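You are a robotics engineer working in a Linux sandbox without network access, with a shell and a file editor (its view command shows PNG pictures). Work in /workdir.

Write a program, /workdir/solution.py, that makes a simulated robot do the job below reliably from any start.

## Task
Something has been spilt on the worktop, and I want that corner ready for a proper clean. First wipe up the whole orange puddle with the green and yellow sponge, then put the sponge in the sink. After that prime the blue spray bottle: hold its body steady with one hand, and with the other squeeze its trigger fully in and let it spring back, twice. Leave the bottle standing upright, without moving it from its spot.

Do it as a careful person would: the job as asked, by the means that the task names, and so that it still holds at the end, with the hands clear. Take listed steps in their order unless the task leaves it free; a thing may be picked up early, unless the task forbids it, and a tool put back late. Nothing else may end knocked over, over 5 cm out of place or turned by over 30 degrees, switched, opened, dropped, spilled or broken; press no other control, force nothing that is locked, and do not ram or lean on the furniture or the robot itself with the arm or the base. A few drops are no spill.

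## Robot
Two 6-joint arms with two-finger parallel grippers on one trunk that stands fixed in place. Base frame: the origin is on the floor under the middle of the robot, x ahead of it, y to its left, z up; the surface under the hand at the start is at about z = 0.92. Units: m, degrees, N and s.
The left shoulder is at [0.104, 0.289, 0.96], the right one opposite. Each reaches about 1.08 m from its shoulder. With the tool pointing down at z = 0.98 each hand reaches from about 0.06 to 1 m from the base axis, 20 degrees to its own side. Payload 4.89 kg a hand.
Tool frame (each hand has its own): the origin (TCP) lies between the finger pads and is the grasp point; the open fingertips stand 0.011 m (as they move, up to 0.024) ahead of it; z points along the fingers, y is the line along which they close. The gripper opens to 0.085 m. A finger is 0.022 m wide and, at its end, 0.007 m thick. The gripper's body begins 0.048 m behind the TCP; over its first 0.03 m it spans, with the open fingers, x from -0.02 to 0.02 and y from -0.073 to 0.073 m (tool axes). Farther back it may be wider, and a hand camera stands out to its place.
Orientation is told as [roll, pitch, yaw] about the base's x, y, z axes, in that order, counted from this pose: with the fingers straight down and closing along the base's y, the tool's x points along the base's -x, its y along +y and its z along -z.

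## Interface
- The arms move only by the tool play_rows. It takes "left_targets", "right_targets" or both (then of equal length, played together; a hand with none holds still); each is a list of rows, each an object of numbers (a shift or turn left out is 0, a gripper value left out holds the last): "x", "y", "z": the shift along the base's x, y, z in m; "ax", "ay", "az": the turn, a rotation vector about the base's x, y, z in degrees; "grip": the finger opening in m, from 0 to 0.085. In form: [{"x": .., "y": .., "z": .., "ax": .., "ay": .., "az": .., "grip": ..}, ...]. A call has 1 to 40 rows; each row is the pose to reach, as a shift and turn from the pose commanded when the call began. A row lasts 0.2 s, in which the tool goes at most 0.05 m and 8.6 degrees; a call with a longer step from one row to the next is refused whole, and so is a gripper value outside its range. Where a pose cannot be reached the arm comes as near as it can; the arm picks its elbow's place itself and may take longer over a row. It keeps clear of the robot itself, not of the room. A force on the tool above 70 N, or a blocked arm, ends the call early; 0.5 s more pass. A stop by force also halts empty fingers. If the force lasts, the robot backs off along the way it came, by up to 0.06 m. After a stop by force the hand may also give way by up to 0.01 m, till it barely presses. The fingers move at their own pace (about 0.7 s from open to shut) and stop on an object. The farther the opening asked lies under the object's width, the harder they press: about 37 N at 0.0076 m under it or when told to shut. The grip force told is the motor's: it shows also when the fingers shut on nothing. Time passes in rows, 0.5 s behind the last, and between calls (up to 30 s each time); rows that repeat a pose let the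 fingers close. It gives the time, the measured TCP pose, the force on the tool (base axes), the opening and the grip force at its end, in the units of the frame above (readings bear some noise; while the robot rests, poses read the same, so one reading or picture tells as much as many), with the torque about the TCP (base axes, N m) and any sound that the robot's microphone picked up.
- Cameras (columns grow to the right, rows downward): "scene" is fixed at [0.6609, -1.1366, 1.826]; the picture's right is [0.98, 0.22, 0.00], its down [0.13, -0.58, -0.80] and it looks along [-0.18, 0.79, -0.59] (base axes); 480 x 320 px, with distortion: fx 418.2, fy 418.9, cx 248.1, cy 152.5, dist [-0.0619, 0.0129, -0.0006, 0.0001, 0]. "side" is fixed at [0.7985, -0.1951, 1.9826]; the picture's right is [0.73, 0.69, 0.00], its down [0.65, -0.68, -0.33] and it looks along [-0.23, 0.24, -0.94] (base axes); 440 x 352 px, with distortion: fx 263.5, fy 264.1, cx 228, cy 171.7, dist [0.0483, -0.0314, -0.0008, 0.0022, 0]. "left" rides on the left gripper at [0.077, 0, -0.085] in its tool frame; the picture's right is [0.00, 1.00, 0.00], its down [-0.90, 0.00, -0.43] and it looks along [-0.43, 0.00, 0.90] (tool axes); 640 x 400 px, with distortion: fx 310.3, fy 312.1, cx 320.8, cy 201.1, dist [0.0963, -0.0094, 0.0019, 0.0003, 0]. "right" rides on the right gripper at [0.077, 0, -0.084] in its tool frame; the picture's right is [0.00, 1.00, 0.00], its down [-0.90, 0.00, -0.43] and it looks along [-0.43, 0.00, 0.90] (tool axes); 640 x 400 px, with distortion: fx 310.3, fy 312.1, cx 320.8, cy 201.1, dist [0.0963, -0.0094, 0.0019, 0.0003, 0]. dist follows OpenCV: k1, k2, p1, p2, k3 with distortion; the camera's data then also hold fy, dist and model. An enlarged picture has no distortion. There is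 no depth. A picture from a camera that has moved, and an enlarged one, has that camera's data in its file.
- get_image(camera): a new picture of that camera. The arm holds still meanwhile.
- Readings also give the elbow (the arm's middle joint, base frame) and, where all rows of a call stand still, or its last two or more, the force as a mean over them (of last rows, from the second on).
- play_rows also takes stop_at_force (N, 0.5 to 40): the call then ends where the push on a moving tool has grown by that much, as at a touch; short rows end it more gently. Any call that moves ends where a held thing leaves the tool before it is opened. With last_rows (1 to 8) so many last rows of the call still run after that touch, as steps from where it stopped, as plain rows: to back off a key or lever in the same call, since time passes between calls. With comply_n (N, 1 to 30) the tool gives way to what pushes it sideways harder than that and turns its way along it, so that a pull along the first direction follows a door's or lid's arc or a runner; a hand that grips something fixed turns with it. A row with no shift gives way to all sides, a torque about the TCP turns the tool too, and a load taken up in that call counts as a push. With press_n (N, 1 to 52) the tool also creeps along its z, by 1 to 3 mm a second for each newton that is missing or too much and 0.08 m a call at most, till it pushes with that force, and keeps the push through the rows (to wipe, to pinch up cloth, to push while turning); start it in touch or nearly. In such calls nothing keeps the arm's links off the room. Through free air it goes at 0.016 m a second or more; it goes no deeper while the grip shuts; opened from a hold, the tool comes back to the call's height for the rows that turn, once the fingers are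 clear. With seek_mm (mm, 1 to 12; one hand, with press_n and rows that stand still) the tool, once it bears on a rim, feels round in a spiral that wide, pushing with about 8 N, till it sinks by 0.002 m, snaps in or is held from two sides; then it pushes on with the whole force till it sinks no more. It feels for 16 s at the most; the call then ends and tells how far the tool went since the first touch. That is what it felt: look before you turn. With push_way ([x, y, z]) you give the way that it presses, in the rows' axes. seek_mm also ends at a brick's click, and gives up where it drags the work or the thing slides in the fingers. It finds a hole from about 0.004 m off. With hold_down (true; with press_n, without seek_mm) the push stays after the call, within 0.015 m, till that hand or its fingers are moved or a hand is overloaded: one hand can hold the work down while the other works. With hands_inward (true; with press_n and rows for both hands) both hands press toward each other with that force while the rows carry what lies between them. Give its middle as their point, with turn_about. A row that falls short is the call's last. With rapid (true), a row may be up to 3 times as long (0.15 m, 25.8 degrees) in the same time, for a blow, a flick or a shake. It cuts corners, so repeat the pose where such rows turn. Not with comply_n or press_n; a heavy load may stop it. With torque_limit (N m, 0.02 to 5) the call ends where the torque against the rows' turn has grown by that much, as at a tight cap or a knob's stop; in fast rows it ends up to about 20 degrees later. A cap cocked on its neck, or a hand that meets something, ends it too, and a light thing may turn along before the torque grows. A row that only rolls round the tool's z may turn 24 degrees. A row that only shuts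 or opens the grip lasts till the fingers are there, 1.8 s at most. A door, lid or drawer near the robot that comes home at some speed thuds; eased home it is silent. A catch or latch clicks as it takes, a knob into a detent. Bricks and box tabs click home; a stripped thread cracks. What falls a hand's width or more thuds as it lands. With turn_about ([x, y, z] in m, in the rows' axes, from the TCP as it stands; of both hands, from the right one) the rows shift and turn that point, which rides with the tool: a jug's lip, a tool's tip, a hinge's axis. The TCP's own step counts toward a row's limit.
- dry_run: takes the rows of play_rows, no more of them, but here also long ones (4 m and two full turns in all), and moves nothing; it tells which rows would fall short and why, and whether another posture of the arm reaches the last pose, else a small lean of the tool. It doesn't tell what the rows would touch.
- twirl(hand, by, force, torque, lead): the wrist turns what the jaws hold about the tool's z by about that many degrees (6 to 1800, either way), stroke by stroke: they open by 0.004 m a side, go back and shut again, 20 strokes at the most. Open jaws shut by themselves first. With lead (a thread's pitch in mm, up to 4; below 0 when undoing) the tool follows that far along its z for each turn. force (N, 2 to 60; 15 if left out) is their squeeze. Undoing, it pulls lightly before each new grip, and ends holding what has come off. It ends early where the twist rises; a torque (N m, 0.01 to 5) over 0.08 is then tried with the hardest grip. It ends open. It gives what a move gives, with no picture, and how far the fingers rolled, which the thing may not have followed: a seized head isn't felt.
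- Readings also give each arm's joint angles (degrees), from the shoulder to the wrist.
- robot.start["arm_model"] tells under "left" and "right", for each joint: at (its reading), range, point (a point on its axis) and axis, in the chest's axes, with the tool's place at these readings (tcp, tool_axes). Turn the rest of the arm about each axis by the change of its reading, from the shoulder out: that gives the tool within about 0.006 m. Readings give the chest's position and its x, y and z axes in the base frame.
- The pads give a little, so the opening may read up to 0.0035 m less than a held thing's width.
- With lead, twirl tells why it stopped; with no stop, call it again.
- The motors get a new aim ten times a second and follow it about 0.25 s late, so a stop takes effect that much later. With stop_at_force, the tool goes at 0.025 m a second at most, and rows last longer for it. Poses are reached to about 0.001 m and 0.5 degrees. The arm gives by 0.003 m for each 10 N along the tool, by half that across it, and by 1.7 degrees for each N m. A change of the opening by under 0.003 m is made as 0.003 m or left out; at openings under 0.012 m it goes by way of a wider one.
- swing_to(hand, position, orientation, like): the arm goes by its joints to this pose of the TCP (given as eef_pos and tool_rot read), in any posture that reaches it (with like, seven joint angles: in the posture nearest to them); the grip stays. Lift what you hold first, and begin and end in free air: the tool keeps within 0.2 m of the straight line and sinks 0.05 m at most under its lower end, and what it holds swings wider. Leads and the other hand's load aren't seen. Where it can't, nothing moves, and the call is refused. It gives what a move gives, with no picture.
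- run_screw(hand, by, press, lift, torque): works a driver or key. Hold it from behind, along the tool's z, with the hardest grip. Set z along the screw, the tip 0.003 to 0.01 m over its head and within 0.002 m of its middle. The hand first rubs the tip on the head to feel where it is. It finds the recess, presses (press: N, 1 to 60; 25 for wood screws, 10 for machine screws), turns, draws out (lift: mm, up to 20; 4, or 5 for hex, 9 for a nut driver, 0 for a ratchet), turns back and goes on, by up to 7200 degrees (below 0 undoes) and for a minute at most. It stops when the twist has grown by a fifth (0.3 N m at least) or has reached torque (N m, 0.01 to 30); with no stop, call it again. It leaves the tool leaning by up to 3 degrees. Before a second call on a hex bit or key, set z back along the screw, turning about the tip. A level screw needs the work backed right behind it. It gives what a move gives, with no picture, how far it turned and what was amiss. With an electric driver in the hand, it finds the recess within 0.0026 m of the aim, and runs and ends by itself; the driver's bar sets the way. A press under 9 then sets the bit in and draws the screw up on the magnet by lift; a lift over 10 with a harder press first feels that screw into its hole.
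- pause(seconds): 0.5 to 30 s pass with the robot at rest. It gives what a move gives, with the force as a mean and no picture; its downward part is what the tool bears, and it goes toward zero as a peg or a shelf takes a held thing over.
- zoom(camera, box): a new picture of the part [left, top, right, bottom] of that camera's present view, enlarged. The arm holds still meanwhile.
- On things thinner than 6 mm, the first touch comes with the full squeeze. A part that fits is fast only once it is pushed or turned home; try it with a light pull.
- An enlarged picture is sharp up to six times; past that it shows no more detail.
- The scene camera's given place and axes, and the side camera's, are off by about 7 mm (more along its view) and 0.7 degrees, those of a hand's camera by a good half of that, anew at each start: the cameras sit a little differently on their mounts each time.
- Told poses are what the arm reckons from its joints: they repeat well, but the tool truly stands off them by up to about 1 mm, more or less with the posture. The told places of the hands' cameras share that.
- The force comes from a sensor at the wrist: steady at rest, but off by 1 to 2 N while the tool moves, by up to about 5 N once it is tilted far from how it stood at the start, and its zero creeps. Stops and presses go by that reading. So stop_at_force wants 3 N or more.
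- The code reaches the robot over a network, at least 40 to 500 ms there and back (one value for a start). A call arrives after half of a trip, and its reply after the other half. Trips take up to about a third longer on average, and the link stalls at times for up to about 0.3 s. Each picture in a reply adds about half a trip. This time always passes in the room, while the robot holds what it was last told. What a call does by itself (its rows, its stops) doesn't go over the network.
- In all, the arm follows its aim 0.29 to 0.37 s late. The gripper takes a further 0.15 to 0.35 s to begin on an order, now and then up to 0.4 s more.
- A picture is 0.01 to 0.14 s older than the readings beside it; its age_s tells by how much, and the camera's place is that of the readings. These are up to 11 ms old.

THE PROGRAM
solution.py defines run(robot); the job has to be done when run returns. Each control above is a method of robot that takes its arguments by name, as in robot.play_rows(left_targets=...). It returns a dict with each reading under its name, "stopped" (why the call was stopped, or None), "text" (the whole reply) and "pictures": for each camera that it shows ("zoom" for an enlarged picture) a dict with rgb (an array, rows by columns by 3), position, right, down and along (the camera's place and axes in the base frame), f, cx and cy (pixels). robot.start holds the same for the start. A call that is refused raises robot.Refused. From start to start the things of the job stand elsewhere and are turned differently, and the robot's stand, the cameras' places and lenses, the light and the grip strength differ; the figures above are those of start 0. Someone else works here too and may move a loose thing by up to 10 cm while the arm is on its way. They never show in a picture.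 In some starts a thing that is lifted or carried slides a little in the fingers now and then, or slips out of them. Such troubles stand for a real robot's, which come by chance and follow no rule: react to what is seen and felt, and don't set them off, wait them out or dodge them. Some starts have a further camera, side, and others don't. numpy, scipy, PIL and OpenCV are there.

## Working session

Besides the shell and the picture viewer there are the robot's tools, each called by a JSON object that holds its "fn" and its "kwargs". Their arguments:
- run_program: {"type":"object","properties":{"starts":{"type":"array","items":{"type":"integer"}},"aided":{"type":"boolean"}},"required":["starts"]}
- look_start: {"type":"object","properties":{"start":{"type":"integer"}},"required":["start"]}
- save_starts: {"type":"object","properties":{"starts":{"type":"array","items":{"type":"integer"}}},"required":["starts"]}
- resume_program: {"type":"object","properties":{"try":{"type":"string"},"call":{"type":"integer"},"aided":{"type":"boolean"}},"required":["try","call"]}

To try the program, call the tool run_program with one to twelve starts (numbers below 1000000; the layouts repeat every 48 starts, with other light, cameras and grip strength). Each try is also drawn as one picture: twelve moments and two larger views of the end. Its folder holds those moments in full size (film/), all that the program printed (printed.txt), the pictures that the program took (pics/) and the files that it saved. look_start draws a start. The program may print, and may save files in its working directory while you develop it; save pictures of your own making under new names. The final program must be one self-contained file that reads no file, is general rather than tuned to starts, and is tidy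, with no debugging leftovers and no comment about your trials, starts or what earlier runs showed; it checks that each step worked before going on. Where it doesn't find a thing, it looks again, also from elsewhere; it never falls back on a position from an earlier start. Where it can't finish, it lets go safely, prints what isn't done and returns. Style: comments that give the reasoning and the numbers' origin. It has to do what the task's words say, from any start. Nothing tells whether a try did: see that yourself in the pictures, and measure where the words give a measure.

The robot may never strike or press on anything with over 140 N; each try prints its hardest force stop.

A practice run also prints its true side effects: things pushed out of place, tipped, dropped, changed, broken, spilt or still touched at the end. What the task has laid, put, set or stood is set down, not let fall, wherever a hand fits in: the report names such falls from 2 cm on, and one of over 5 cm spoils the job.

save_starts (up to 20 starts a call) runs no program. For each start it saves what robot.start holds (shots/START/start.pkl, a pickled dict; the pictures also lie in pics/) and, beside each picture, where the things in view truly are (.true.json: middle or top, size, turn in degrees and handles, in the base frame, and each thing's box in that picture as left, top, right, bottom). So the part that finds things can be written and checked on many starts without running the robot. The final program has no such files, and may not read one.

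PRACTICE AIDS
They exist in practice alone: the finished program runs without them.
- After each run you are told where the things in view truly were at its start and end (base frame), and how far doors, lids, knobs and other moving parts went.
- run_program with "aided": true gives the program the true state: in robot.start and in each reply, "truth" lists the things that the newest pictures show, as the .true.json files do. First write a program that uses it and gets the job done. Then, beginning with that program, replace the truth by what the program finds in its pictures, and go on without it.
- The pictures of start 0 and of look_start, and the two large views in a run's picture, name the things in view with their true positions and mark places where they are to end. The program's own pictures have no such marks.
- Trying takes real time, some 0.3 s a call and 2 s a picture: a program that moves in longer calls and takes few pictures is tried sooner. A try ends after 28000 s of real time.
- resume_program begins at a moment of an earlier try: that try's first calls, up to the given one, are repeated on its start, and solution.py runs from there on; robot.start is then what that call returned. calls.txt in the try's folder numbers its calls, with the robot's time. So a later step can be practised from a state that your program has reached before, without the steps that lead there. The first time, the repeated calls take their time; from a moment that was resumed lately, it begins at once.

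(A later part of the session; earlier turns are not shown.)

```bash
cd /workdir && cat src/b_vision.py
```

```text
# ------------------------------------------------------------------- vision
class View:
    """One picture: its camera's geometry and its pixels sorted by colour."""

    def __init__(self, picture):
        self.origin = np.array(picture["position"], float)
        self.axes = np.column_stack([picture[name] for name in ("right", "down", "along")])
        self.focal = np.array([picture["f"], picture.get("fy", picture["f"])])
        self.centre = np.array([picture["cx"], picture["cy"]])
        self.lens = np.array(picture.get("dist", np.zeros(5)), float)
        self.size = np.array(picture["rgb"].shape[1::-1])
        # Logs of red and blue over green do not change with the light's strength.
        # The 6 keeps the grain of black pixels from passing for a colour.
        level = np.log(cv2.GaussianBlur(picture["rgb"].astype(np.float32), (0, 0), 0.8) + 6)
        self.light = level.mean(axis=2)
        red, blue = level[..., 0] - level[..., 1], level[..., 2] - level[..., 1]
        # Most of the room is grey: that tells the camera's colour cast.
        grey = (abs(red) < 0.3) & (abs(blue) < 0.35) & (self.light >= np.median(self.light))
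        if grey.any():
            red, blue = red - np.median(red[grey]), blue - np.median(blue[grey])
        # The bounds lie in the gaps between the clusters that the colours form.
        self.red = red
        self.blue = (blue > 0.36) & (red < -0.08) & (blue > -0.6 * red)
        self.teal = (red < -0.30) & (blue > 0.22 * red) & (blue < 0.15 - 0.3 * red) & ~self.blue
        self.green = (red < -0.25) & (blue < 0.25 * red - 0.06)
        self.pale = (red < -0.17) & ~self.blue      # green under glare
        self.yellow = (blue < -0.42) & (red < -0.42 * blue) & ~self.green
        self.dark = level.max(axis=2) < np.log(20)
        self.free = np.ones(red.shape, bool)    # what no arm or other known thing hides

    def project(self, points):
        """Pixels of points; those far outside the picture are drawn in to its surroundings."""
        p = (points - self.origin) @ self.axes
        flat = p[..., :2] / np.maximum(p[..., 2:], 0.005)
        x, y = flat[..., 0], flat[..., 1]
        k1, k2, p1, p2, k3 = self.lens
        square = np.minimum(x * x + y * y, 2.0)     # the lens model holds within the picture only
        bent = flat * (1 + square * (k1 + square * (k2 + square * k3)))[..., None]
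        skew = np.stack([2 * p1 * x * y + p2 * (square + 2 * x * x), 2 * p2 * x * y + p1 * (square + 2 * y * y)], -1)
        pixels = self.centre + self.focal * (bent + skew * (square < 2.0)[..., None])
        return np.where(p[..., 2:] > 0, np.clip(pixels, -2e4, 2e4), -2e4)

    def rays(self):
        """The lines of sight of every fourth pixel, as rows by columns by 3."""
        pixels = np.stack(np.meshgrid(*(4 * np.arange(n) + 1.5 for n in self.size // 4)), -1)
        matrix = np.array([[self.focal[0], 0, self.centre[0]], [0, self.focal[1], self.centre[1]], [0, 0, 1]])
        flat = cv2.undistortPoints(pixels.reshape(-1, 1, 2), matrix, self.lens)[:, 0]
        return unit(np.c_[flat, np.ones(len(flat))] @ self.axes.T).reshape(*pixels.shape[:2], 3)

    def behind_balls(self, centres, radii):
        """This view less the pixels that look at any of these balls."""
        offsets = centres - self.origin
        square = (offsets ** 2).sum(axis=1) - radii ** 2
        outside = square > 0.02 ** 2        # leaves out the camera's own housing
        return self.without((self.rays() @ offsets[outside].T > np.sqrt(square[outside])).any(axis=-1), 0)

    def into(self, sink):
        """This view less the pixels that do not look in through the sink's opening."""
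        rays = self.rays()
        at_rim = self.origin + rays * max(self.origin[2] - TOP, 0) / np.maximum(-rays[..., 2:], 1e-3)
        return self.without((abs(at_rim[..., :2] - sink) > BASIN).any(axis=-1), 0)

    def behind(self, pieces, margin):
        """This view less the pixels that look at any of these convex pieces."""
        window, kinds = self.draw(pieces)
        mask = np.zeros(self.free.shape)
        mask[window] = kinds
        return self.without(mask, margin)

    def carried(self, start, end):
        """The view's geometry once its hand has gone from one pose to another."""
        view, turn = copy.copy(self), end[1] @ start[1].T
        view.origin, view.axes = end[0] + turn @ (self.origin - start[0]), turn @ self.axes
        return view

    def without(self, mask, margin):
        view = copy.copy(self)
        mask = cv2.resize(mask.astype(np.uint8), self.size, interpolation=cv2.INTER_NEAREST)
        view.free = self.free & ~grow(mask, margin)
        return view

    def sample(self, image, points):
        """An image's values at points, and which of the points are in sight."""
        pixels = np.rint(self.project(points)).astype(int)
        column, row = np.clip(pixels, 0, self.size - 1).T
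        seen = ((pixels >= 0) & (pixels < self.size)).all(axis=-1).T & self.free[row, column]
        return image[row, column].T, seen.T

    def draw(self, pieces):
        """Paint convex pieces (kind, corner points), the farthest first. Gives
        the part of the picture that they fall in and the kinds there."""
        pixels = self.project(np.vstack([points for _, points in pieces]))
        low = np.clip(np.floor(pixels.min(axis=0)), 0, self.size - 1).astype(int)
        high = np.clip(np.ceil(pixels.max(axis=0)), 0, self.size - 1).astype(int) + 1
        canvas = np.zeros((high - low)[::-1], np.uint8)
        outlines = np.split(np.rint(16 * (pixels - low)).astype(np.int32), np.cumsum([len(p) for _, p in pieces]))
        distances = [np.linalg.norm(points.mean(axis=0) - self.origin) for _, points in pieces]
        for index in np.argsort(distances)[::-1]:
            if outlines[index].min() > -16 * 1e4:       # else it lies behind the camera
                cv2.fillConvexPoly(canvas, cv2.convexHull(outlines[index]), pieces[index][0], shift=4)
        return np.s_[low[1]:high[1], low[0]:high[0]], canvas


def grow(mask, radius):
    disc = cv2.getStructuringElement(cv2.MORPH_ELLIPSE, (2 * radius + 1,) * 2)
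    return cv2.dilate(mask.astype(np.uint8), disc) > 0


def corners(low, high):
    return np.array(np.meshgrid(*zip(low, high))).reshape(3, -1).T


def hoops(profile):
    """Points round the bottle at these rows of its profile. The section is
    between an ellipse and a rectangle."""
    angle = np.linspace(0, 2 * np.pi, 20, endpoint=False)
    points = []
    for height, wide, thick in profile:
        power = 1 - 0.3 * min((wide - thick) / 0.015, 1)
        x, y = (np.sign(v) * abs(v) ** power for v in (np.cos(angle), np.sin(angle)))
        points.append(np.c_[wide * x, thick * y, np.full(20, height)])
    return np.vstack(points)


def slab(outline, half):
    """Corner points of an outline (x, z in mm) that is twice half thick."""
    return np.array([(x, y, z) for x, z in outline for y in (-half, half)]) / 1000


BLUE, MIXED, TEAL, WHITE = 1, 2, 3, 4
BODY = [(MIXED, hoops(PROFILE[0:3])), (BLUE, hoops(PROFILE[2:7])), (BLUE, hoops(PROFILE[6:8])),
        (BLUE, hoops(PROFILE[7:9])), (BLUE, hoops(PROFILE[8:10])), (TEAL, hoops(PROFILE[10:12])),
        (TEAL, hoops([(0.225, 0.010, 0.010), (0.238, 0.010, 0.010)])),
        (WHITE, slab([(-39, 228), (-31, 263), (-24, 267), (-18, 238), (-33, 225)], 12)),
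        (WHITE, slab([(-24, 267), (44, 270), (45, 251), (12, 240), (-18, 238)], 12)),
        (TEAL, slab([(45, 251), (58, 251), (58, 267), (45, 267)], 8))]
TRIGGER = [slab([(40, 245), (47, 218), (39, 218), (33, 245)], 7), slab([(47, 218), (44, 200), (38, 200), (39, 218)], 7)]
PIVOT = np.array([0.036, 0.0, 0.248])
STROKE = 20.0       # degrees that the trigger turns till it is fully in


def bottle_pieces(bottle, pressed=0.0):
    turn = Rotation.from_euler("y", pressed, degrees=True).as_matrix()
    pieces = BODY + [(TEAL, PIVOT + (points - PIVOT) @ turn.T) for points in TRIGGER]
    axes, foot = yawed(bottle[2]), np.array([bottle[0], bottle[1], TOP])
    return [(kind, foot + points @ axes.T) for kind, points in pieces]


class Match:
    """How well a model's outline covers the colours that it should. Each
    view brings a table: what each pixel counts for each kind of piece."""

    def __init__(self, views, table, near):
        self.views = views
        self.tables = [np.stack([np.zeros(view.free.shape)] + table(view)).astype(np.float32) * view.free
                       for view in views]
        # A pixel counts by its area at the thing, in square cm.
        self.areas = [(100 * np.linalg.norm(view.origin - near) / view.focal[0]) ** 2 for view in views]

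    def __call__(self, pieces):
        total = 0.0
        for view, table, area in zip(self.views, self.tables, self.areas):
            window, kinds = view.draw(pieces)
            total += area * float(np.take_along_axis(table[(slice(None),) + window], kinds[None], axis=0).sum())
        return total

    def share(self, pieces, kind):
        """Of the model's pieces of one kind: how much has the right colour where
        it is in sight and lit, and how many square cm that is judged on."""
        right = judged = 1e-9
        for view, table, area in zip(self.views, self.tables, self.areas):
            window, kinds = view.draw(pieces)
            part = (kinds == kind) & view.free[window] & ~view.dark[window]
            right += area * (part & (table[kind][window] > 0)).sum()
            judged += area * part.sum()
        return right / judged, judged


def climb(score, start, steps, rounds):
    """Pattern search: the best point near start, and its score."""
    point, steps, best = np.array(start, float), np.array(steps, float), score(start)
    moves = np.vstack([np.eye(len(point)), -np.eye(len(point))])
    for _ in range(rounds):
        for _ in range(12):
            before = best
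            for move in moves * steps:
                value = score(point + move)
                if value > best:
                    point, best = point + move, value
            if best == before:
                break
        steps = steps / 2
    return point, best


def mounting_error(view, tcp, axes):
    """How far a hand's camera sits from where it is said to, in the tool frame.
    The open pads are in each of its pictures, and their place is known: the
    shift is sought that lays their edges, each light on one side and dark on
    the other, on the picture's. None where they do not show clearly."""
    half, tip, rear, face, step = 0.0115, 0.010, -0.0285, OPEN / 2, 0.0008
    pairs = []
    for s in (-1, 1):
        for z in np.linspace(rear + 0.002, tip - 0.004, 14):    # along the dark face
            pairs += [((half, s * (face + step), z), (half - step, s * face, z)),
                      ((-half - step, s * face, z), (-half + step, s * face, z))]
        for x in np.linspace(0.004 - half, half - 0.004, 10):   # its tip
            pairs.append(((x, s * face, tip + 1.5 * step), (x, s * face, tip - 1.5 * step)))
        for y in face + np.linspace(0.001, 0.005, 6):           # the rear of the lit side
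            pairs.append(((half, s * y, rear + step), (half, s * y, rear - step)))
    points = np.reshape(pairs, (-1, 3))

    def score(shifts):
        pixels = view.project(tcp + (points - np.reshape(shifts, (-1, 1, 3))) @ axes.T).astype(np.float32)
        light = cv2.remap(view.light, pixels, None, cv2.INTER_LINEAR, borderMode=cv2.BORDER_REPLICATE)
        return np.tanh((light[:, 0::2] - light[:, 1::2]) / 0.6).mean(axis=1).squeeze()

    # Three to four times the error that the task states, most along the view.
    shifts = np.mgrid[-13:14, -11:12, -16:17].reshape(3, -1).T / 1000
    shift, value = climb(score, shifts[np.argmax(score(shifts))], [0.0005] * 3, 2)
    return shift if value > 0.5 else None


def plane(x_from, x_to, y_from, y_to, pitch):
    """A grid of points at the height of the worktop."""
    x, y = np.meshgrid(np.arange(x_from, x_to, pitch), np.arange(y_from, y_to, pitch), indexing="ij")
    return np.stack([x, y, np.full(x.shape, TOP)], axis=-1)


def find_sink(views):
    """Middle of the sink, or None: where the four edges of its opening and of
    the rim round it all lie on steps of the brightness."""
    pitch = 0.002
    grid = plane(0.15, 1.15, -0.8, 0.4, pitch)
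    sides = np.zeros((4,) + grid.shape[:2], np.float32)
    for view in views:
        light, seen = view.sample(view.light, grid)
        light, seen = cv2.GaussianBlur(light, (0, 0), 1.2), ~grow(~seen, 4)
        for across in (0, 1):
            step, along = np.gradient(light, axis=across), abs(np.gradient(light, axis=1 - across))
            length = int(1.8 * BASIN[1 - across] / pitch)
            box = (length, 1) if across == 0 else (1, length)
            for way, sign in enumerate((-1, 1)):    # it is darker inside the opening than on the rim
                inner = cv2.blur(np.clip(sign * step - along, 0, 0.08) * seen, box) / 0.08
                outer = cv2.blur(np.clip(abs(step) - along, 0, 0.04) * seen, box) / 0.04
                inner, outer = (np.roll(edge, -sign * int(round(half[across] / pitch)), axis=across)
                                for edge, half in ((inner, BASIN), (outer, RIM)))
                sides[2 * across + way] += cv2.GaussianBlur(inner + 0.5 * outer, (0, 0), 1.0)
    row, column = np.unravel_index(np.sqrt(sides + 0.02).sum(axis=0).argmax(), grid.shape[:2])
    # A clear side scores about 1; one of the four may be hidden.
    return grid[row, column, :2] if np.sort(sides[:, row, column])[1] > 0.35 else None


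def bottle_table(view):
    ours = view.blue | view.teal
    against = np.where(view.dark, -0.2, -1.0)           # black pixels tell little
    return [np.where(view.blue, 1.0, np.where(view.teal, 0.0, against)),
            np.where(ours, 1.0, 0.25 * against),        # the labels bear white and yellow too
            np.where(view.teal, 2.0, np.where(view.blue, 0.0, against)),
            np.where(ours, -1.0, np.where(view.dark, -0.3, 0.0))]


def follow_bottle(views, guess, turn=8.0):
    """The pose (x, y, yaw) of the upright bottle near a guess, or None if it
    does not stand there. With turn 0 the yaw is kept."""
    match = Match(views, bottle_table, np.r_[guess[:2], TOP + 0.15])
    pose = climb(lambda pose: match(bottle_pieces(pose)), guess, (0.004, 0.004, turn), 4)[0]
    share, judged = match.share(bottle_pieces(pose), BLUE)
    return pose if share > 0.75 and judged > 6 else None


def find_bottle(views, sink, lead=5.0):
    """The pose of the upright bottle anywhere on the worktop, or None. Its front
    counts as found where it fits better than its back by lead square cm."""
    places = plane(sink[0] + FRONT_EDGE, sink[0] + BACK_WALL, sink[1], sink[1] + SIDE_WALL, 0.01).reshape(-1, 3)
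    taken = box_distance(places[:, None] - np.r_[sink, 0], FITTINGS[:, 0], FITTINGS[:, 1]).min(axis=1)
    places = places[taken > 0.02]
    # Nothing else is blue from 0.1 to 0.2 m over the worktop in every view.
    votes = 0
    for view in views:
        blue, seen = view.sample(grow(view.blue, 1), places[:, None] + UP * np.arange(0.10, 0.205, 0.01)[:, None])
        votes = votes + (seen * (blue - 0.3)).sum(axis=1)
    place = places[np.argmax(votes)]
    match = Match(views, bottle_table, place + 0.15 * UP)

    def score(pose):
        return match(bottle_pieces(pose))

    rough = climb(score, max(((*place[:2], yaw) for yaw in range(0, 180, 30)), key=score), (0.01, 0.01, 20), 2)[0]
    best = max((rough + (0, 0, turn) for turn in range(0, 360, 20)), key=score)
    # The body is alike from both ends: only the trigger and the nozzle tell the front.
    fits = sorted((climb(score, best + (0, 0, turn), (0.004, 0.004, 8), 2) for turn in (0, 180)), key=lambda f: f[1])
    return follow_bottle(views, fits[1][0]) if fits[1][1] - fits[0][1] >= lead else None


def trigger_angle(view, bottle):
    """How far the trigger stands in, in degrees, or None if it does not show."""
    pose = follow_bottle([view], bottle, turn=0)
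    if pose is None:
        return None
    match = Match([view], lambda view: [np.where(view.teal, 1.0, np.where(view.dark, 0.0, -0.5))] * 4,
                  np.r_[pose[:2], TOP + 0.22])
    scores = {angle: match(bottle_pieces(pose, angle)[-2:]) for angle in range(-4, 26, 2)}
    angle = max(scores, key=scores.get)
    return angle if scores[angle] > 0.5 else None


class Sponge:
    """The sponge at rest: the middle of its underside, the way that its longer level
    side points, its length, width and height as it lies, and where its scourer faces."""
    GREEN, YELLOW = 1, 2
    # The ways that it can lie, with their odds: flat is likeliest.
    LYING = [(SPONGE[order], sign * np.array(scourer), odds) for sign in (1, -1) for order, scourer, odds in (
        ([0, 1, 2], (0, 0, 1), 1.0), ([0, 2, 1], (0, 1, 0), 0.9), ([1, 2, 0], (0, 1, 0), 0.8))]

    def __init__(self, foot, yaw, size, scourer):
        self.foot, self.yaw, self.size, self.scourer = np.array(foot, float), yaw, size, scourer

    def pieces(self):
        """The two layers are told apart because the sink's steel mirrors the
        yellow, which would draw a mere outline toward it."""
        half = self.size / 2
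        points = np.vstack([corners(cut - half, half - cut) for cut in np.eye(3)[:2] * 0.004])  # rounded corners
        past = (points @ self.scourer - (SPONGE[2] / 2 - SCOURER))[:, None]
        middle, axes = self.foot + half[2] * UP, yawed(self.yaw)
        return [(kind, middle + (points - beyond * self.scourer) @ axes.T)
                for kind, beyond in ((self.GREEN, np.minimum(past, 0)), (self.YELLOW, np.maximum(past, 0)))]


def sponge_table(view):
    return [np.select([view.green, view.yellow, view.dark, view.pale], [1.0, -0.5, -0.1, 0.3], -1.0),
            np.select([view.yellow, view.green, view.dark], [1.0, -0.5, -0.1], -1.0)]


def fit_sponge(match, place, last):
    """The sponge that fits best near a place, on whichever face, and its score. The
    search also starts from where it was last, as from close by little of it shows."""
    fits = []
    for size, scourer, odds in Sponge.LYING:
        def lying(pose):
            return Sponge((pose[0], pose[1], place[2]), pose[2], size, scourer)

        def score(pose):
            return match(lying(pose).pieces())

        seeds = sorted(((place[0], place[1], yaw) for yaw in range(0, 180, 30)), key=score)[-3:]
        seeds += [] if last is None else [(last.foot[0], last.foot[1], last.yaw)]
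        rough = max((climb(score, seed, (0.008, 0.008, 12), 2) for seed in seeds), key=lambda fit: fit[1])[0]
        pose, value = climb(score, rough, (0.004, 0.004, 6), 4)
        fits.append((lying(pose), odds * value))
    return max(fits, key=lambda fit: fit[1])


def find_sponge(views, sink, last=None):
    """The sponge, on the worktop or on the sink's floor, or None."""
    grid = plane(sink[0] + FRONT_EDGE, sink[0] + BACK_WALL, sink[1] - 0.4, sink[1] + SIDE_WALL, 0.005)
    in_basin = (abs(grid[..., :2] - sink) < BASIN).all(axis=-1)
    levels = []
    for places, possible, sights in ((grid, ~in_basin, views),
                                     (grid + (BASIN_FLOOR - TOP) * UP, in_basin, [view.into(sink) for view in views])):
        samples = [view.sample(view.green | view.yellow, places + 0.02 * UP) for view in sights]
        votes = cv2.blur(possible * sum(seen * (ours - 0.2) for ours, seen in samples), (11, 11))
        levels.append((votes.max(), places[np.unravel_index(votes.argmax(), votes.shape)], sights))
    most, near, _ = max(levels, key=lambda level: level[0])
    fits = []
    for votes, place, sights in levels:     # by the rim, one view may speak for both levels
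        if votes > 0.25 * most:
            match = Match(sights, sponge_table, near)
            fits.append((*fit_sponge(match, place, last), match))
    if not fits:
        return None
    sponge, _, match = max(fits, key=lambda fit: fit[1])
    shares, judged = np.transpose([match.share(sponge.pieces(), kind) for kind in (Sponge.GREEN, Sponge.YELLOW)])
    return sponge if shares @ judged > 0.7 * judged.sum() and judged.sum() > 15 else None


class Spill:
    """A map of the worktop left of the sink: where it is orange, and where it
    has been seen since it was last wiped."""
    PITCH = 0.002

    def __init__(self, sink):
        self.sink = sink
        self.cells = plane(sink[0] + FRONT_EDGE + 0.015, sink[0] + BACK_WALL - 0.03,
                           sink[1] + RIM[1] + 0.01, sink[1] + SIDE_WALL - 0.03, self.PITCH)
        self.orange, self.seen, self.site = (np.zeros(self.cells.shape[:2], bool) for _ in range(3))

    def around(self, mask, distance):
        return grow(mask, int(round(distance / self.PITCH)))

    def take_in(self, view, bottle):
        """Enter what a view shows. The puddle is 0.15 to 0.3 redder than the worktop
        (in the log of red over green). A shadow is redder too, by a tenth of what
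        it is darker; with that taken off, the clean worktop stays under 0.04."""
        boxes = [(1, corners(*box) + np.r_[self.sink, 0]) for box in FITTINGS[4:-1]]
        view = view.behind(boxes + bottle_pieces(bottle), 1).without(view.blue | view.teal, 1)
        view = view.without(cv2.medianBlur((view.green | view.yellow).astype(np.uint8), 5), 4)
        red, seen = view.sample(cv2.blur(view.red + 0.1 * view.light, (3, 3)), self.cells)
        if seen.any():
            self.orange |= seen & (red - np.median(red[seen]) > 0.10)
            self.seen |= seen

    def tidy(self):
        """Keep the patches that belong to the puddle, and widen its site to them."""
        count, labels, stats, _ = cv2.connectedComponentsWithStats(self.orange.astype(np.uint8))
        areas = np.r_[0, stats[1:, cv2.CC_STAT_AREA]] * self.PITCH ** 2
        near = self.site
        if not near.any() and areas.max() > 0.02 ** 2:
            near = self.around(labels == areas.argmax(), 0.05)
        # Specks under 4 by 4 mm are the camera's grain.
        self.orange = np.isin(labels, [i for i in np.unique(labels[near]) if areas[i] > 0.004 ** 2])
        self.site |= self.around(self.orange, 0.02)

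    def unseen(self, bottle):
        """The cells of the site that a camera could show but has not."""
        return self.site & ~self.seen & (bottle_distance(self.cells + 0.01 * UP, bottle) > 0.006)

    def forget(self):
        self.orange[:], self.seen[:] = False, False
```

```bash
cd /workdir && cat src/c_rig.py
```

```text
# ------------------------------------------------------------------- motion
def between(start, end, step, turn=8.0):
    """Poses on the straight way from start to end, both included."""
    shift = end[0] - start[0]
    vector = Rotation.from_matrix(end[1] @ start[1].T).as_rotvec()
    count = int(max(np.linalg.norm(shift) / step, np.degrees(np.linalg.norm(vector)) / turn)) + 1
    return [(start[0] + share * shift, Rotation.from_rotvec(share * vector).as_matrix() @ start[1])
            for share in np.linspace(0, 1, count + 1)]


def backed(pose, distance):
    """The pose drawn back along the fingers."""
    return pose[0] - distance * pose[1][:, 2], pose[1]


def raised(pose, height):
    return pose[0] + height * UP, pose[1]


class Rig:
    """The robot, its newest readings and what it knows of its surroundings."""
    STEP, TURN = 0.04, 7.0      # per row, under the limits of 0.05 m and 8.6 degrees
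    BERTH = 0.035               # the gap sought on the way from place to place

    def __init__(self, robot):
        self.robot = robot
        self.reading = robot.start
        self.arms = {hand: Arm(hand, robot.start) for hand in HANDS}
        self.load = {hand: np.zeros((0, 5)) for hand in HANDS}  # balls in the tool frame
        self.mounting = {hand: mounting_error(View(robot.start["pictures"][hand]), *self.pose(hand)) for hand in HANDS}
        self.sink = None
        self.bottle = None
        self.random = np.random.default_rng(0)

    def pose(self, hand):
        turn = Rotation.from_euler("xyz", self.reading[hand + "_tool_rot"], degrees=True)
        return np.array(self.reading[hand + "_eef_pos"]), turn.as_matrix() * [-1, 1, -1]

    def joints(self, hand):
        return np.array(self.reading[hand + "_joint angles"])[Arm.MOVING]

    def gap(self, hand):
        return min(self.reading[hand + "_finger_gap"], OPEN)

    def squeeze(self, hand):
        return self.reading[hand + "_gripper_force"]

    def look(self, camera, bare=False):
        """A new view, with the arms masked out unless bare."""
        view = View(self.robot.get_image(camera=camera)["pictures"][camera])
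        if camera in HANDS:
            if self.mounting[camera] is None and self.gap(camera) > OPEN - 0.001:
                self.mounting[camera] = mounting_error(view, *self.pose(camera))
            if self.mounting[camera] is not None:
                view.origin = view.origin + self.pose(camera)[1] @ self.mounting[camera]
        if bare:
            return view
        centres, radii, _ = zip(*map(self.balls, HANDS))
        return view.behind_balls(np.hstack(centres)[0], np.hstack(radii) + 0.002)

    def balls(self, hand, q=None, opening=None):
        tool = np.vstack([hand_balls(self.gap(hand) if opening is None else opening), self.load[hand]])
        return self.arms[hand].balls(self.joints(hand) if q is None else q, tool)

    def clearance(self, hand, q, opening=None, close=(), alone=False):
        """Least gap around the arm for each posture in q. Name in close what the
        hand is to work at, "worktop" or "bottle": the fingers may touch that, and
        at the bottle the hand is granted 0.02 m. With alone, the other arm is left out."""
        centres, radii, parts = self.balls(hand, q, opening)
        boxes, near = [TRUNK], {}
        if self.sink is not None:
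            boxes.append(FITTINGS + np.r_[self.sink, 0])
            near["worktop"] = worktop_distance(centres, self.sink)
        if self.bottle is None:
            boxes.append(UNSEEN)
        else:
            near["bottle"] = bottle_distance(centres, self.bottle)
        boxes = np.concatenate(boxes)
        gaps = box_distance(centres[:, :, None], boxes[:, 0], boxes[:, 1]).min(axis=-1)
        for name, distance in near.items():
            if name in close:
                distance = distance + np.select([parts == FINGER, parts == HAND], [np.inf, 0.02 * (name == "bottle")])
            gaps = np.minimum(gaps, distance)
        gaps = (gaps - radii).min(axis=1)
        own = [(centres[:, pick], radii[pick], parts[pick]) for pick in (parts >= WRIST, parts == UPPER_ARM)]
        gaps = np.minimum(gaps, gap_between(*own))
        if not alone:
            gaps = np.minimum(gaps, gap_between((centres, radii, parts), self.balls(OTHER[hand])))
        return gaps

    def postures(self, hand, poses):
        """Joint vectors along a run of poses, or None if the arm cannot follow."""
        q = [self.arms[hand].inverse(*pose) for pose in poses]
        if any(one is None for one in q) or (len(q) > 1 and abs(np.diff(q, axis=0)).max() > 100):
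            return None
        return np.array(q)

    def room_for(self, hand, poses, **options):
        q = self.postures(hand, poses)
        return -1.0 if q is None else float(self.clearance(hand, q, **options).min())

    def effort(self, hand, pose):
        """Degrees that the joint with the longest way has to turn for a pose."""
        return float(abs(self.arms[hand].inverse(*pose) - self.joints(hand)).max())

    def play(self, hand, poses, grip=None, **options):
        """Run through poses, one a row. Tells whether stop_at_force ended it."""
        end = poses[-1][0]
        while poses:
            tcp, axes = self.pose(hand)
            rows = []
            for place, turned in poses[:40]:
                turn = Rotation.from_matrix(turned @ axes.T).as_rotvec(degrees=True)
                if rows and np.linalg.norm(turn) > 170:     # a rotation vector flips at 180
                    break
                rows.append(dict(zip(("x", "y", "z", "ax", "ay", "az"), map(float, np.r_[place - tcp, turn]))))
            if grip is not None:
                rows[0]["grip"] = float(grip)
            self.reading = self.robot.play_rows(**{hand + "_targets": rows}, **options)
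            if self.reading["stopped"]:
                if "stop_at_force" in options:
                    return True
                raise Surprise(f"the {hand} hand was stopped: {self.reading['stopped']}")
            poses = poses[len(rows):]
        if np.linalg.norm(self.pose(hand)[0] - end) > (0.03 if "press_n" in options else 0.012):
            raise Surprise(f"the {hand} hand fell short of its aim")
        return False

    def line(self, hand, pose, step=0.015, **options):
        """Go straight to a pose; step sets the pace."""
        return self.play(hand, between(self.pose(hand), pose, step, 4.0)[1:] + [pose], **options)

    def grip(self, hand, opening):
        """The standing rows outlast the fingers' late start and their 0.7 s."""
        self.reading = self.robot.play_rows(**{hand + "_targets": [{"grip": float(opening)}] + [{}] * 4})

    def rest(self, seconds):
        self.reading = self.robot.pause(seconds=seconds)

    def route(self, hand, goal):
        """A free way to the goal posture, straight in joint space from stop to
        stop, or None. A load goes low and stays over the worktop or the sink,
        so that it does not fall far if it slips."""
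        arm, start, laden = self.arms[hand], self.joints(hand), len(self.load[hand]) > 0
        ends = self.clearance(hand, np.array([start, goal]))
        stops = [start, goal]
        poses = []
        for end in zip(*arm.forward(np.array(stops))):      # over either end, or drawn back from it
            poses += [raised(end, height) for height in (0.06, 0.14, 0.24, 0.36)]
            poses += [backed(end, 0.1), (end[0] + 0.07 * np.cross(UP, end[1][:, 1]), end[1])]
        for count in range(80):                             # anywhere between, aside or higher up
            tcp, axes = (f[0] for f in arm.forward(start + self.random.random() * (goal - start)))
            highest = (0.04, 0.4, 0.4)[count % 3]
            poses.append((tcp + self.random.uniform((-0.2, -0.2, 0.0), (0.2, 0.2, highest)), axes))
        for q in (arm.inverse(*pose) for pose in poses):
            if q is not None and self.clearance(hand, q)[0] > self.BERTH:
                stops.append(q)
        places = arm.forward(np.array(stops))[0]
        # A leg costs its joints' degrees, 10 more for the stop and, with a load, 2.5 for each cm up or down.
        costs = (np.linalg.norm((np.array(stops)[:, None] - stops) * (1, 1, 1, 0.5, 0.5, 0.2), axis=-1) + 10
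                 + laden * 250 * abs(places[:, None, 2] - places[:, 2]))

        @functools.cache
        def leg_is_free(i, j):
            q = np.linspace(stops[i], stops[j], int(abs(stops[i] - stops[j]).max() / 2) + 12)
            # Where an end is tighter than the berth, the gap has to widen away from it.
            tcp, need = arm.forward(q)[0], self.BERTH
            for index, end in ((i, tcp[0]), (j, tcp[-1])):
                if index < 2:
                    need = np.minimum(need, ends[index] - 0.004 + 0.08 * np.linalg.norm(tcp - end, axis=1))
            over = not laden or tcp[:, 0].min() > min(self.sink[0] + FRONT_EDGE + 0.07, places[:2, 0].min()) - 0.005
            return over and np.all(self.clearance(hand, q) >= need)

        while True:     # only the legs of the cheapest way are tested; one that is not free is struck out
            total, onward = dijkstra(costs, indices=1, return_predecessors=True)
            if np.isinf(total[0]):
                return None
            way = [0]
            while way[-1] != 1:
                way.append(onward[way[-1]])
            blocked = next((leg for leg in sorted(zip(way, way[1:]), key=min) if not leg_is_free(*leg)), None)
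            if blocked is None:
                return [stops[i] for i in way]
            costs[blocked] = costs[blocked[::-1]] = np.inf

    def travel(self, hand, pose, grip=None):
        """Take the hand through free air to a pose."""
        arm = self.arms[hand]
        goal = arm.inverse(*pose)
        if goal is not None and grip is None and self.effort(hand, pose) < 1:
            return
        # The stops are drawn by chance, so a second search may find what the first did not.
        way = None if goal is None else self.route(hand, goal) or self.route(hand, goal)
        if way is None:
            raise Surprise(f"the {hand} hand has no free way to {np.round(pose[0], 2)}")
        poses = []
        for a, b in zip(way, way[1:]):
            # Eased legs: the arm follows late and would cut a corner taken at speed.
            for count in range(3, 200):
                share = (1 - np.cos(np.linspace(0, np.pi, count + 1))) / 2
                places, turns = arm.forward(a + share[:, None] * (b - a))
                swing = Rotation.from_matrix(turns[1:] @ turns[:-1].transpose(0, 2, 1)).magnitude()
                if (np.linalg.norm(np.diff(places, axis=0), axis=1).max() < self.STEP
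                        and np.degrees(swing.max()) < self.TURN):
                    break
            poses += list(zip(places[1:], turns[1:]))
        self.play(hand, poses + [pose], grip)
```

```bash
cd /workdir && sed -n 1,380p src/d_job.py
```

```text
# ------------------------------------------------------------------ looking
class Scout:
    """Finds the things, and notices when someone has moved the bottle."""
    HIGH = 1.34     # the fingertips clear the bottle (1.19) and the tap (1.235) by a hand's width

    def __init__(self, rig):
        self.rig = rig
        self.fixed = [name for name in ("scene", "side") if name in rig.robot.start["pictures"]]
        self.spill = None
        self.sponge = None
        self.watched = None     # the bottle as the right hand's camera alone has it

    def lookout(self, along=-0.10):
        """Over the sink, from where the right hand's camera sees the whole corner."""
        return np.r_[self.rig.sink + (-0.14, along), 1.32], aim(80, 44)

    def overhead(self, along, azimuth=0):
        """Over the worktop, so far along it from the sink, with the camera looking down."""
        return np.r_[self.rig.sink + (-0.15, along), 1.36], aim(azimuth, 98)

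    def make_way(self, hand):
        """Take a hand aside, so that the other has the sink and its surroundings to itself."""
        self.rig.travel(hand, self.overhead(0.80) if hand == "left" else self.lookout(-0.42))

    def find_sink(self):
        rig = self.rig
        for hand in HANDS:
            tcp, axes = rig.pose(hand)
            rig.line(hand, (np.r_[tcp[:2], max(tcp[2], self.HIGH)], axes), step=0.03, grip=OPEN)
        views = []
        for place in ((0.49, -0.20), (0.42, -0.30), (0.45, -0.10)):     # the sink is before the right arm
            rig.travel("right", (np.r_[place, 1.37], aim(0, 98)))
            views.append(rig.look("right"))
            rig.sink = find_sink(views)
            if rig.sink is not None:
                self.spill = Spill(rig.sink)
                return
            views += map(rig.look, self.fixed)
        raise Trouble("the sink was not found")

    def survey(self, sponge=False, spill=False):
        """Find the bottle, and the sponge and the puddle if they are asked for,
        from more and more places till all of them are found."""
        rig = self.rig
        if rig.room_for("right", [self.lookout()]) > rig.BERTH:
            rig.travel("right", self.lookout())
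        if rig.bottle is not None:      # the left hand may be low: it needs the bottle's place to get away
            rough = find_bottle([rig.look(name) for name in ["right"] + self.fixed], rig.sink, lead=0)
            rig.bottle = rig.bottle if rough is None else rough
        left, missing = [], ["bottle"]
        for along, azimuth in ((0.36, 0), (0.66, 0), (0.15, -30), (0.52, 60), (0.52, -60)):
            pose = self.overhead(along, azimuth)
            if rig.room_for("left", [pose]) < rig.BERTH:
                continue
            rig.travel("left", pose)
            left.append(rig.look("left"))
            if len(left) < 2:
                continue
            rig.travel("right", self.lookout())
            right = rig.look("right")
            # Old views are let go, in case a thing was moved since.
            views = left[-2:] + [right] + (list(map(rig.look, self.fixed)) if len(left) > 3 else [])
            bottle = find_bottle(views, rig.sink)
            if bottle is None:
                continue
            rig.bottle, self.watched = bottle, follow_bottle([right], bottle)
            if sponge:
                self.sponge = self.find_sponge(views) or self.find_sponge(left[-1:])
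            if spill:
                for view in left[-2:]:
                    self.spill.take_in(view, bottle)
                self.spill.tidy()
            missing = [name for name, lacking in (("sponge", sponge and self.sponge is None),
                                                  ("puddle", spill and not self.spill.site.any())) if lacking]
            if not missing:
                return
        raise Trouble("not found: the " + " and the ".join(missing))

    def sponge_in_sink(self):
        return self.sponge is not None and self.sponge.foot[2] < TOP

    def find_sponge(self, views):
        """The bottle is masked, for its label has yellow and green tones."""
        views = [view.behind(bottle_pieces(self.rig.bottle), 2) for view in views]
        return find_sponge(views, self.rig.sink, self.sponge)

    def watch_bottle(self):
        """If the right hand is at the lookout, make sure that the bottle stands where it stood."""
        if np.linalg.norm(self.rig.pose("right")[0] - self.lookout()[0]) > 0.02:
            return
        view = self.rig.look("right")
        if self.watched is None:
            self.watched = follow_bottle([view], self.rig.bottle)
            return
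        match = Match([view], bottle_table, np.r_[self.watched[:2], TOP])
        if match.share(bottle_pieces(self.watched), BLUE)[1] > 12:     # else the left arm hides it
            if not stands_at(follow_bottle([view], self.watched), self.watched, 0.02, 25):
                raise Surprise("the bottle has been moved")


def stands_at(bottle, place, distance, degrees):
    return (bottle is not None and np.linalg.norm(bottle[:2] - place[:2]) < distance
            and abs(wrap(bottle[2] - place[2])) < degrees)


# ------------------------------------------------------------------- wiping
class Wiper:
    """The work with the sponge. The left hand wipes, for the puddle is before it. Where the
    bottle stands in its arm's way, the right hand fetches the sponge or puts it away."""
    LIFT = 0.055    # how high the sponge is carried
    DEPTH = TOP - BASIN_FLOOR + LIFT
    PRESS = 6.0     # N on the worktop: it lays the sponge flat without crushing it
    # Gap left to the bottle's foot, round by round. The bottle's place is known to
    # about 0.004 m, so the last rounds go as far as a light brush.
    GAPS = (0.008, 0.003, -0.001, -0.004)
    # Grips: the fingers' dip, how far the sponge's middle is ahead of the TCP, and what
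    # the grip is liked less than the best, in m of gap. A hand that leans back leaves
    # the sponge's front end free to go right up to the bottle; the other grips, and
    # a skew (which the closing pads undo), are for a sponge that lies awkwardly.
    GRIPS = ((75, 0.006, 0.0), (90, 0.0, 0.012), (62, 0.012, 0.012), (62, 0.028, 0.022), (50, 0.020, 0.024))

    def __init__(self, rig, scout):
        self.rig, self.scout = rig, scout
        self.hand, self.held = "left", False
        self.size = self.dip = self.ahead = None    # the sponge in the hand; its middle is ahead of the TCP
        self.missed = collections.Counter()         # a hand's dip that has failed is liked less
        self.rounds = 0
        self.wiped = self.clean = self.stowed = False

    @staticmethod
    def pose(foot, azimuth, size, dip, ahead, skew=0):
        """The hand's pose on a sponge. The pads reach 0.023 m under the TCP, so
        at the sponge's top they take it deep and stay off the worktop."""
        return foot + (size[2] - 0.001) * UP - ahead * heading(azimuth), aim(azimuth + skew, dip)

    def resting(self, foot, azimuth):
        return self.pose(foot, azimuth, self.size, self.dip, self.ahead)

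    def azimuth(self):
        return bearing(self.rig.pose(self.hand)[1][:, 1]) - 90

    def room(self, hand, pose, height=0.11, alone=True):
        """The gap round an arm whose open hand comes straight down to a pose."""
        way = [raised(pose, h) for h in np.linspace(0, height, int(height / 0.05) + 1)]
        return self.rig.room_for(hand, way, opening=OPEN, close=("worktop",), alone=alone)

    def work(self):
        """Go on from where the work stands till the sponge is in the sink."""
        self.scout.survey(sponge=not self.held, spill=not self.wiped)
        if not self.held:
            # Passing the sponge on is liked as little as 0.025 m less gap.
            liked = "right" if self.wiped else "left"
            self.take(max(HANDS, key=lambda hand: self.choose_grasp(hand)[0] + 0.025 * (hand == liked)))
        if not self.wiped and self.hand == "right":
            self.pass_on()
        while not self.wiped:
            self.wipe_round()
        bed = self.choose_bed()
        if bed is None:
            self.pass_on()
            bed = self.choose_bed()
        if bed is None:
            raise Trouble("neither hand has room in the sink")
        self.stow(bed)

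    def crowded(self, hand):
        """Whether the other hand has to make way for this one at the sponge."""
        return hand == "right" or self.scout.sponge.foot[1] < self.rig.sink[1] + RIM[1]

    def choose_grasp(self, hand):
        """A score, and the azimuth, dip, ahead and skew that leave an arm most room (None if none does)."""
        sponge, spill, options = self.scout.sponge, self.scout.spill, [(-1.0, None)]
        # To wipe right by the bottle, the hand has to lean well back: that lifts the forearm over it.
        snug = hand == "left" and (bottle_distance(spill.cells[spill.orange] + 0.01 * UP, self.rig.bottle) < 0.015).any()
        for azimuth, skew, (dip, ahead, dislike) in itertools.product(
                (sponge.yaw, sponge.yaw + 180), (0, -20, 20), self.GRIPS):
            grasp = azimuth, dip, min(ahead, sponge.size[0] / 2 - 0.017), skew
            pose = self.pose(sponge.foot, azimuth, sponge.size, *grasp[1:])
            room = self.room(hand, pose, alone=self.crowded(hand))
            if room > 0.004:
                dislike += 7e-4 * abs(skew) + 5e-5 * self.rig.effort(hand, pose) + self.missed[hand, dip]
                dislike += 0.018 * (snug and dip > 62)
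                options.append((min(room, 0.035) + min(room, 0.02) - dislike, grasp))   # tight gaps count double
        return max(options, key=lambda option: option[0])

    def come_down_on_sponge(self):
        """Lower the open hand round the sponge, looking at each stage. Tells
        whether it got there; if not, the sponge's new place is noted."""
        rig, scout, hand = self.rig, self.scout, self.hand
        grasp = self.choose_grasp(hand)[1]
        if grasp is None:
            raise Surprise(f"the {hand} hand has no room at the sponge")
        if self.crowded(hand):
            scout.make_way(OTHER[hand])
        self.size, (azimuth, self.dip, self.ahead, skew) = scout.sponge.size, grasp
        # How far it may lie off along and across the hand; the open fingers have 0.012 m to spare on each side.
        for height, tolerance in ((0.11, (0.025, 0.025)), (0.04, (0.020, 0.012)), (0.0, (0.012, 0.008))):
            before = scout.sponge
            pose = raised(self.pose(before.foot, azimuth, self.size, self.dip, self.ahead, skew), height)
            touched = False
            if height > 0.1:
                rig.travel(hand, pose, OPEN)
            elif height > 0:
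                rig.line(hand, pose)
            else:
                touched = rig.line(hand, pose, stop_at_force=5)
            if height > 0:
                scout.watch_bottle()
            sponge = scout.find_sponge([rig.look(hand)])
            if sponge is None and height == 0 and not touched:
                break       # from so close it may not show well; the grip will tell
            scout.sponge = sponge
            if sponge is None:
                self.missed[hand, self.dip] += 0.005
                raise Surprise("the sponge is not where it was")
            turn = wrap(sponge.yaw - azimuth, 180)
            off = abs((sponge.foot - before.foot) @ yawed(azimuth))
            if touched or (off > (*tolerance, 0.01)).any() or abs(turn) > 15 or (sponge.size != self.size).any():
                self.missed[hand, self.dip] += 0.02 if touched else 0.005
                rig.line(hand, raised(pose, 0.11 - height))
                return False
            azimuth += turn
        return True

    def take(self, hand):
        rig, self.hand = self.rig, hand
        if not any(self.come_down_on_sponge() for _ in range(4)):
            raise Surprise("the hand did not get round the sponge")
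        tcp, axes = rig.pose(hand)
        foot, frame = self.scout.sponge.foot, yawed(self.azimuth())
        self.ahead = float((foot - tcp) @ frame[:, 0])
        foot = np.r_[tcp[:2], foot[2]] + self.ahead * frame[:, 0]       # the closing pads bring it in line
        # Squashed by a third, the sponge is held with about 10 N and keeps its shape.
        rig.grip(hand, 0.67 * self.size[1])
        radius = 0.016
        steps = [np.linspace(radius - 0.002, side - radius + 0.002, int(side / 0.02)) - side / 2 for side in self.size]
        inner = np.array(np.meshgrid(*steps)).reshape(3, -1).T + self.size[2] / 2 * UP
        centres = (foot + inner @ frame.T - tcp) @ axes
        rig.load[hand] = np.c_[centres, np.tile((radius, FINGER), (len(centres), 1))]
        self.held = True
        self.lift()

    def lift(self):
        self.rig.line(self.hand, raised(self.rig.pose(self.hand), self.LIFT))
        self.check_grip()

    def gripping(self):
        """Fingers that stand at their opening on nothing read about 0.1 N."""
        return self.held and self.rig.squeeze(self.hand) > 1.5

    def check_grip(self):
        if not self.gripping():
            raise Surprise("the sponge is not in the hand")

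    def release(self):
        self.rig.grip(self.hand, OPEN)
        self.held, self.rig.load[self.hand] = False, np.zeros((0, 5))

    def set_down(self):
        """Lower the sponge onto what is under it, let go and rise."""
        rig, hand = self.rig, self.hand
        tcp, axes = rig.pose(hand)
        floor = BASIN_FLOOR if (abs(tcp[:2] - rig.sink) < BASIN).all() else TOP
        load = rig.load[hand]
        down = raised((tcp, axes), floor - (tcp[2] + load[:, :3] @ axes[2] - load[:, 3]).min())
        if tcp[2] > down[0][2] + 0.03:
            rig.line(hand, raised(down, 0.025))
        # 5 N also lays a sponge flat that has come to hang askew.
        rig.line(hand, raised(down, -0.012), stop_at_force=5)
        self.release()
        rig.line(hand, raised(down, TOP - floor + self.LIFT + 0.03), step=0.025)

    def bring_down(self, pose, height):
        """Carry the sponge to a place, set it down there and look where it lies."""
        rig, scout = self.rig, self.scout
        scout.watch_bottle()
        scout.make_way(OTHER[self.hand])
        rig.travel(self.hand, raised(pose, height))
        self.check_grip()
        self.set_down()
        scout.sponge = scout.find_sponge([rig.look(self.hand)])

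    def pass_on(self):
        """Lay the sponge on a dry part of the worktop where both hands have room, and take it with the other."""
        rig, spill, taker, options = self.rig, self.scout.spill, OTHER[self.hand], []
        edge = rig.sink[0] + FRONT_EDGE
        # The first row is the middle of the strip before the sink.
        for foot in plane(edge + 0.044, rig.sink[0] + 0.1, rig.sink[1] - 0.1, rig.sink[1] + 0.6, 0.04).reshape(-1, 3):
            if np.linalg.norm(spill.cells[spill.site] - foot, axis=1).min() < 0.05:
                continue
            for azimuth in range(0, 360, 30):
                half = abs(yawed(azimuth))[:2] @ self.size / 2
                if foot[0] - half[0] < edge + 0.012 or (abs(foot[:2] - rig.sink) < RIM + half).all():
                    continue
                pose = self.resting(foot, azimuth)
                room = self.room(self.hand, pose)
                if room > 0.012:
                    grasps = [self.pose(foot, azimuth + end, self.size, *self.GRIPS[0][:2]) for end in (0, 180)]
                    room = min(room, max(self.room(taker, grasp) for grasp in grasps))
                if room > 0.012:
                    dislike = 5e-5 * rig.effort(self.hand, pose) + 0.008 * (foot[0] < edge + 0.07)
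                    options.append((min(room, 0.04) - dislike, pose))
        if not options:
            raise Trouble("there is no place to pass the sponge from hand to hand")
        self.bring_down(max(options, key=lambda option: option[0])[1], self.LIFT)
        if self.scout.sponge is None:
            raise Surprise("the sponge is not seen where it was laid")
        self.scout.make_way(self.hand)
        self.take(taker)

    def recover(self):
        """After a surprise: let things settle, and bring the hand off the worktop."""
        rig = self.rig
        rig.rest(1.0)
        if not self.gripping():
            self.release()
        pose = rig.pose(self.hand)
        if pose[0][2] < TOP + 0.10:
            rig.line(self.hand, raised(pose, TOP + 0.12 - pose[0][2]))

    def free_lanes(self, middle, gap):
        """The straight runs that the sponge can make sideways without meeting the
        bottle or leaving the worktop: azimuth, offset along it, first and last
        offset across it, all counted from middle."""
        rig = self.rig
        along, across = np.arange(-0.10, 0.101, 0.003), np.arange(-0.15, 0.151, 0.005)
        edge = np.linspace(-0.5, 0.5, 7)
        outline = np.array([p for a in edge for b in (-0.5, 0.5) for p in ((a, b, 0.4), (b, a, 0.4))]) * self.size
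        hand = hand_balls(rig.gap("left"))
        lanes = []
        for azimuth in rig.bottle[2] + np.arange(0, 360, 15):
            frame = yawed(azimuth)
            feet = middle + along[:, None, None] * frame[:, 0] + across[:, None] * frame[:, 1]
            tcp, axes = self.resting(np.zeros(3), azimuth)
            free = feet[..., 0] > rig.sink[0] + FRONT_EDGE + 0.045
            if np.linalg.norm(middle[:2] - rig.bottle[:2]) < 0.40:
                sponge_gaps = bottle_distance(feet[:, :, None] + outline @ frame.T, rig.bottle)
                hand_gaps = bottle_distance(feet[:, :, None] + tcp + hand[:, :3] @ axes.T, rig.bottle) - hand[:, 3]
                free &= (sponge_gaps.min(axis=-1) > gap) & (hand_gaps.min(axis=-1) > 0.010)
            for offset, row in zip(along, free):
                bounds = np.flatnonzero(np.diff(np.r_[0, row, 0])).reshape(-1, 2)
                lanes += [(azimuth, offset, across[first], across[last - 1]) for first, last in bounds]
        return lanes

    def best_stroke(self, lanes, middle, worth):
        """The stroke that passes over most of what is due (worth tells how much
        each cell of the map counts): its end poses and its cells, or None."""
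        rig, cells = self.rig, self.scout.spill.cells
        due = worth > 0
        # The sponge's last 4 mm all round are not relied on.
        length, width = self.size[:2] / 2 - 0.004
        options, places, now = [], {}, self.azimuth()
        for azimuth, offset, first, last in lanes:
            if azimuth not in places:
                places[azimuth] = ((cells[due] - middle) @ yawed(azimuth)).T
            along, across, _ = places[azimuth]
            # A cell counts where the sponge rubs over it for 0.02 m, each way.
            swept = (abs(along - offset) < length) & (
                np.minimum(last, across + width) - np.maximum(first, across - width) >= 0.02)
            if swept.any():
                ends = max(first, across[swept].min() - width), min(last, across[swept].max() + width)
                gain = worth[due][swept].sum() * (1 - abs(wrap(azimuth - now)) / 720)
                options.append((gain - 20 * abs(offset - along[swept].mean()), azimuth, offset, ends, swept))
        options.sort(key=lambda option: -option[0])
        for gain, azimuth, offset, ends, swept in options[:400]:
            if gain < 2:
                break
            poses = [self.resting(middle + yawed(azimuth) @ (offset, end, 0), azimuth) for end in ends]
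            poses.sort(key=lambda pose: -np.linalg.norm(pose[0][:2] - rig.bottle[:2]))     # the roomier end first
            way = [raised(poses[0], self.LIFT)] + between(*poses, 0.03)
            if rig.room_for("left", way, close=("worktop", "bottle")) > 0.017 + self.GAPS[self.rounds]:
                passed = np.zeros(due.shape, bool)
                passed[due] = swept
                return poses, passed
        return None

    def wipe_round(self):
        """Wipe all that is orange or has not been seen, and 0.012 m round it
```

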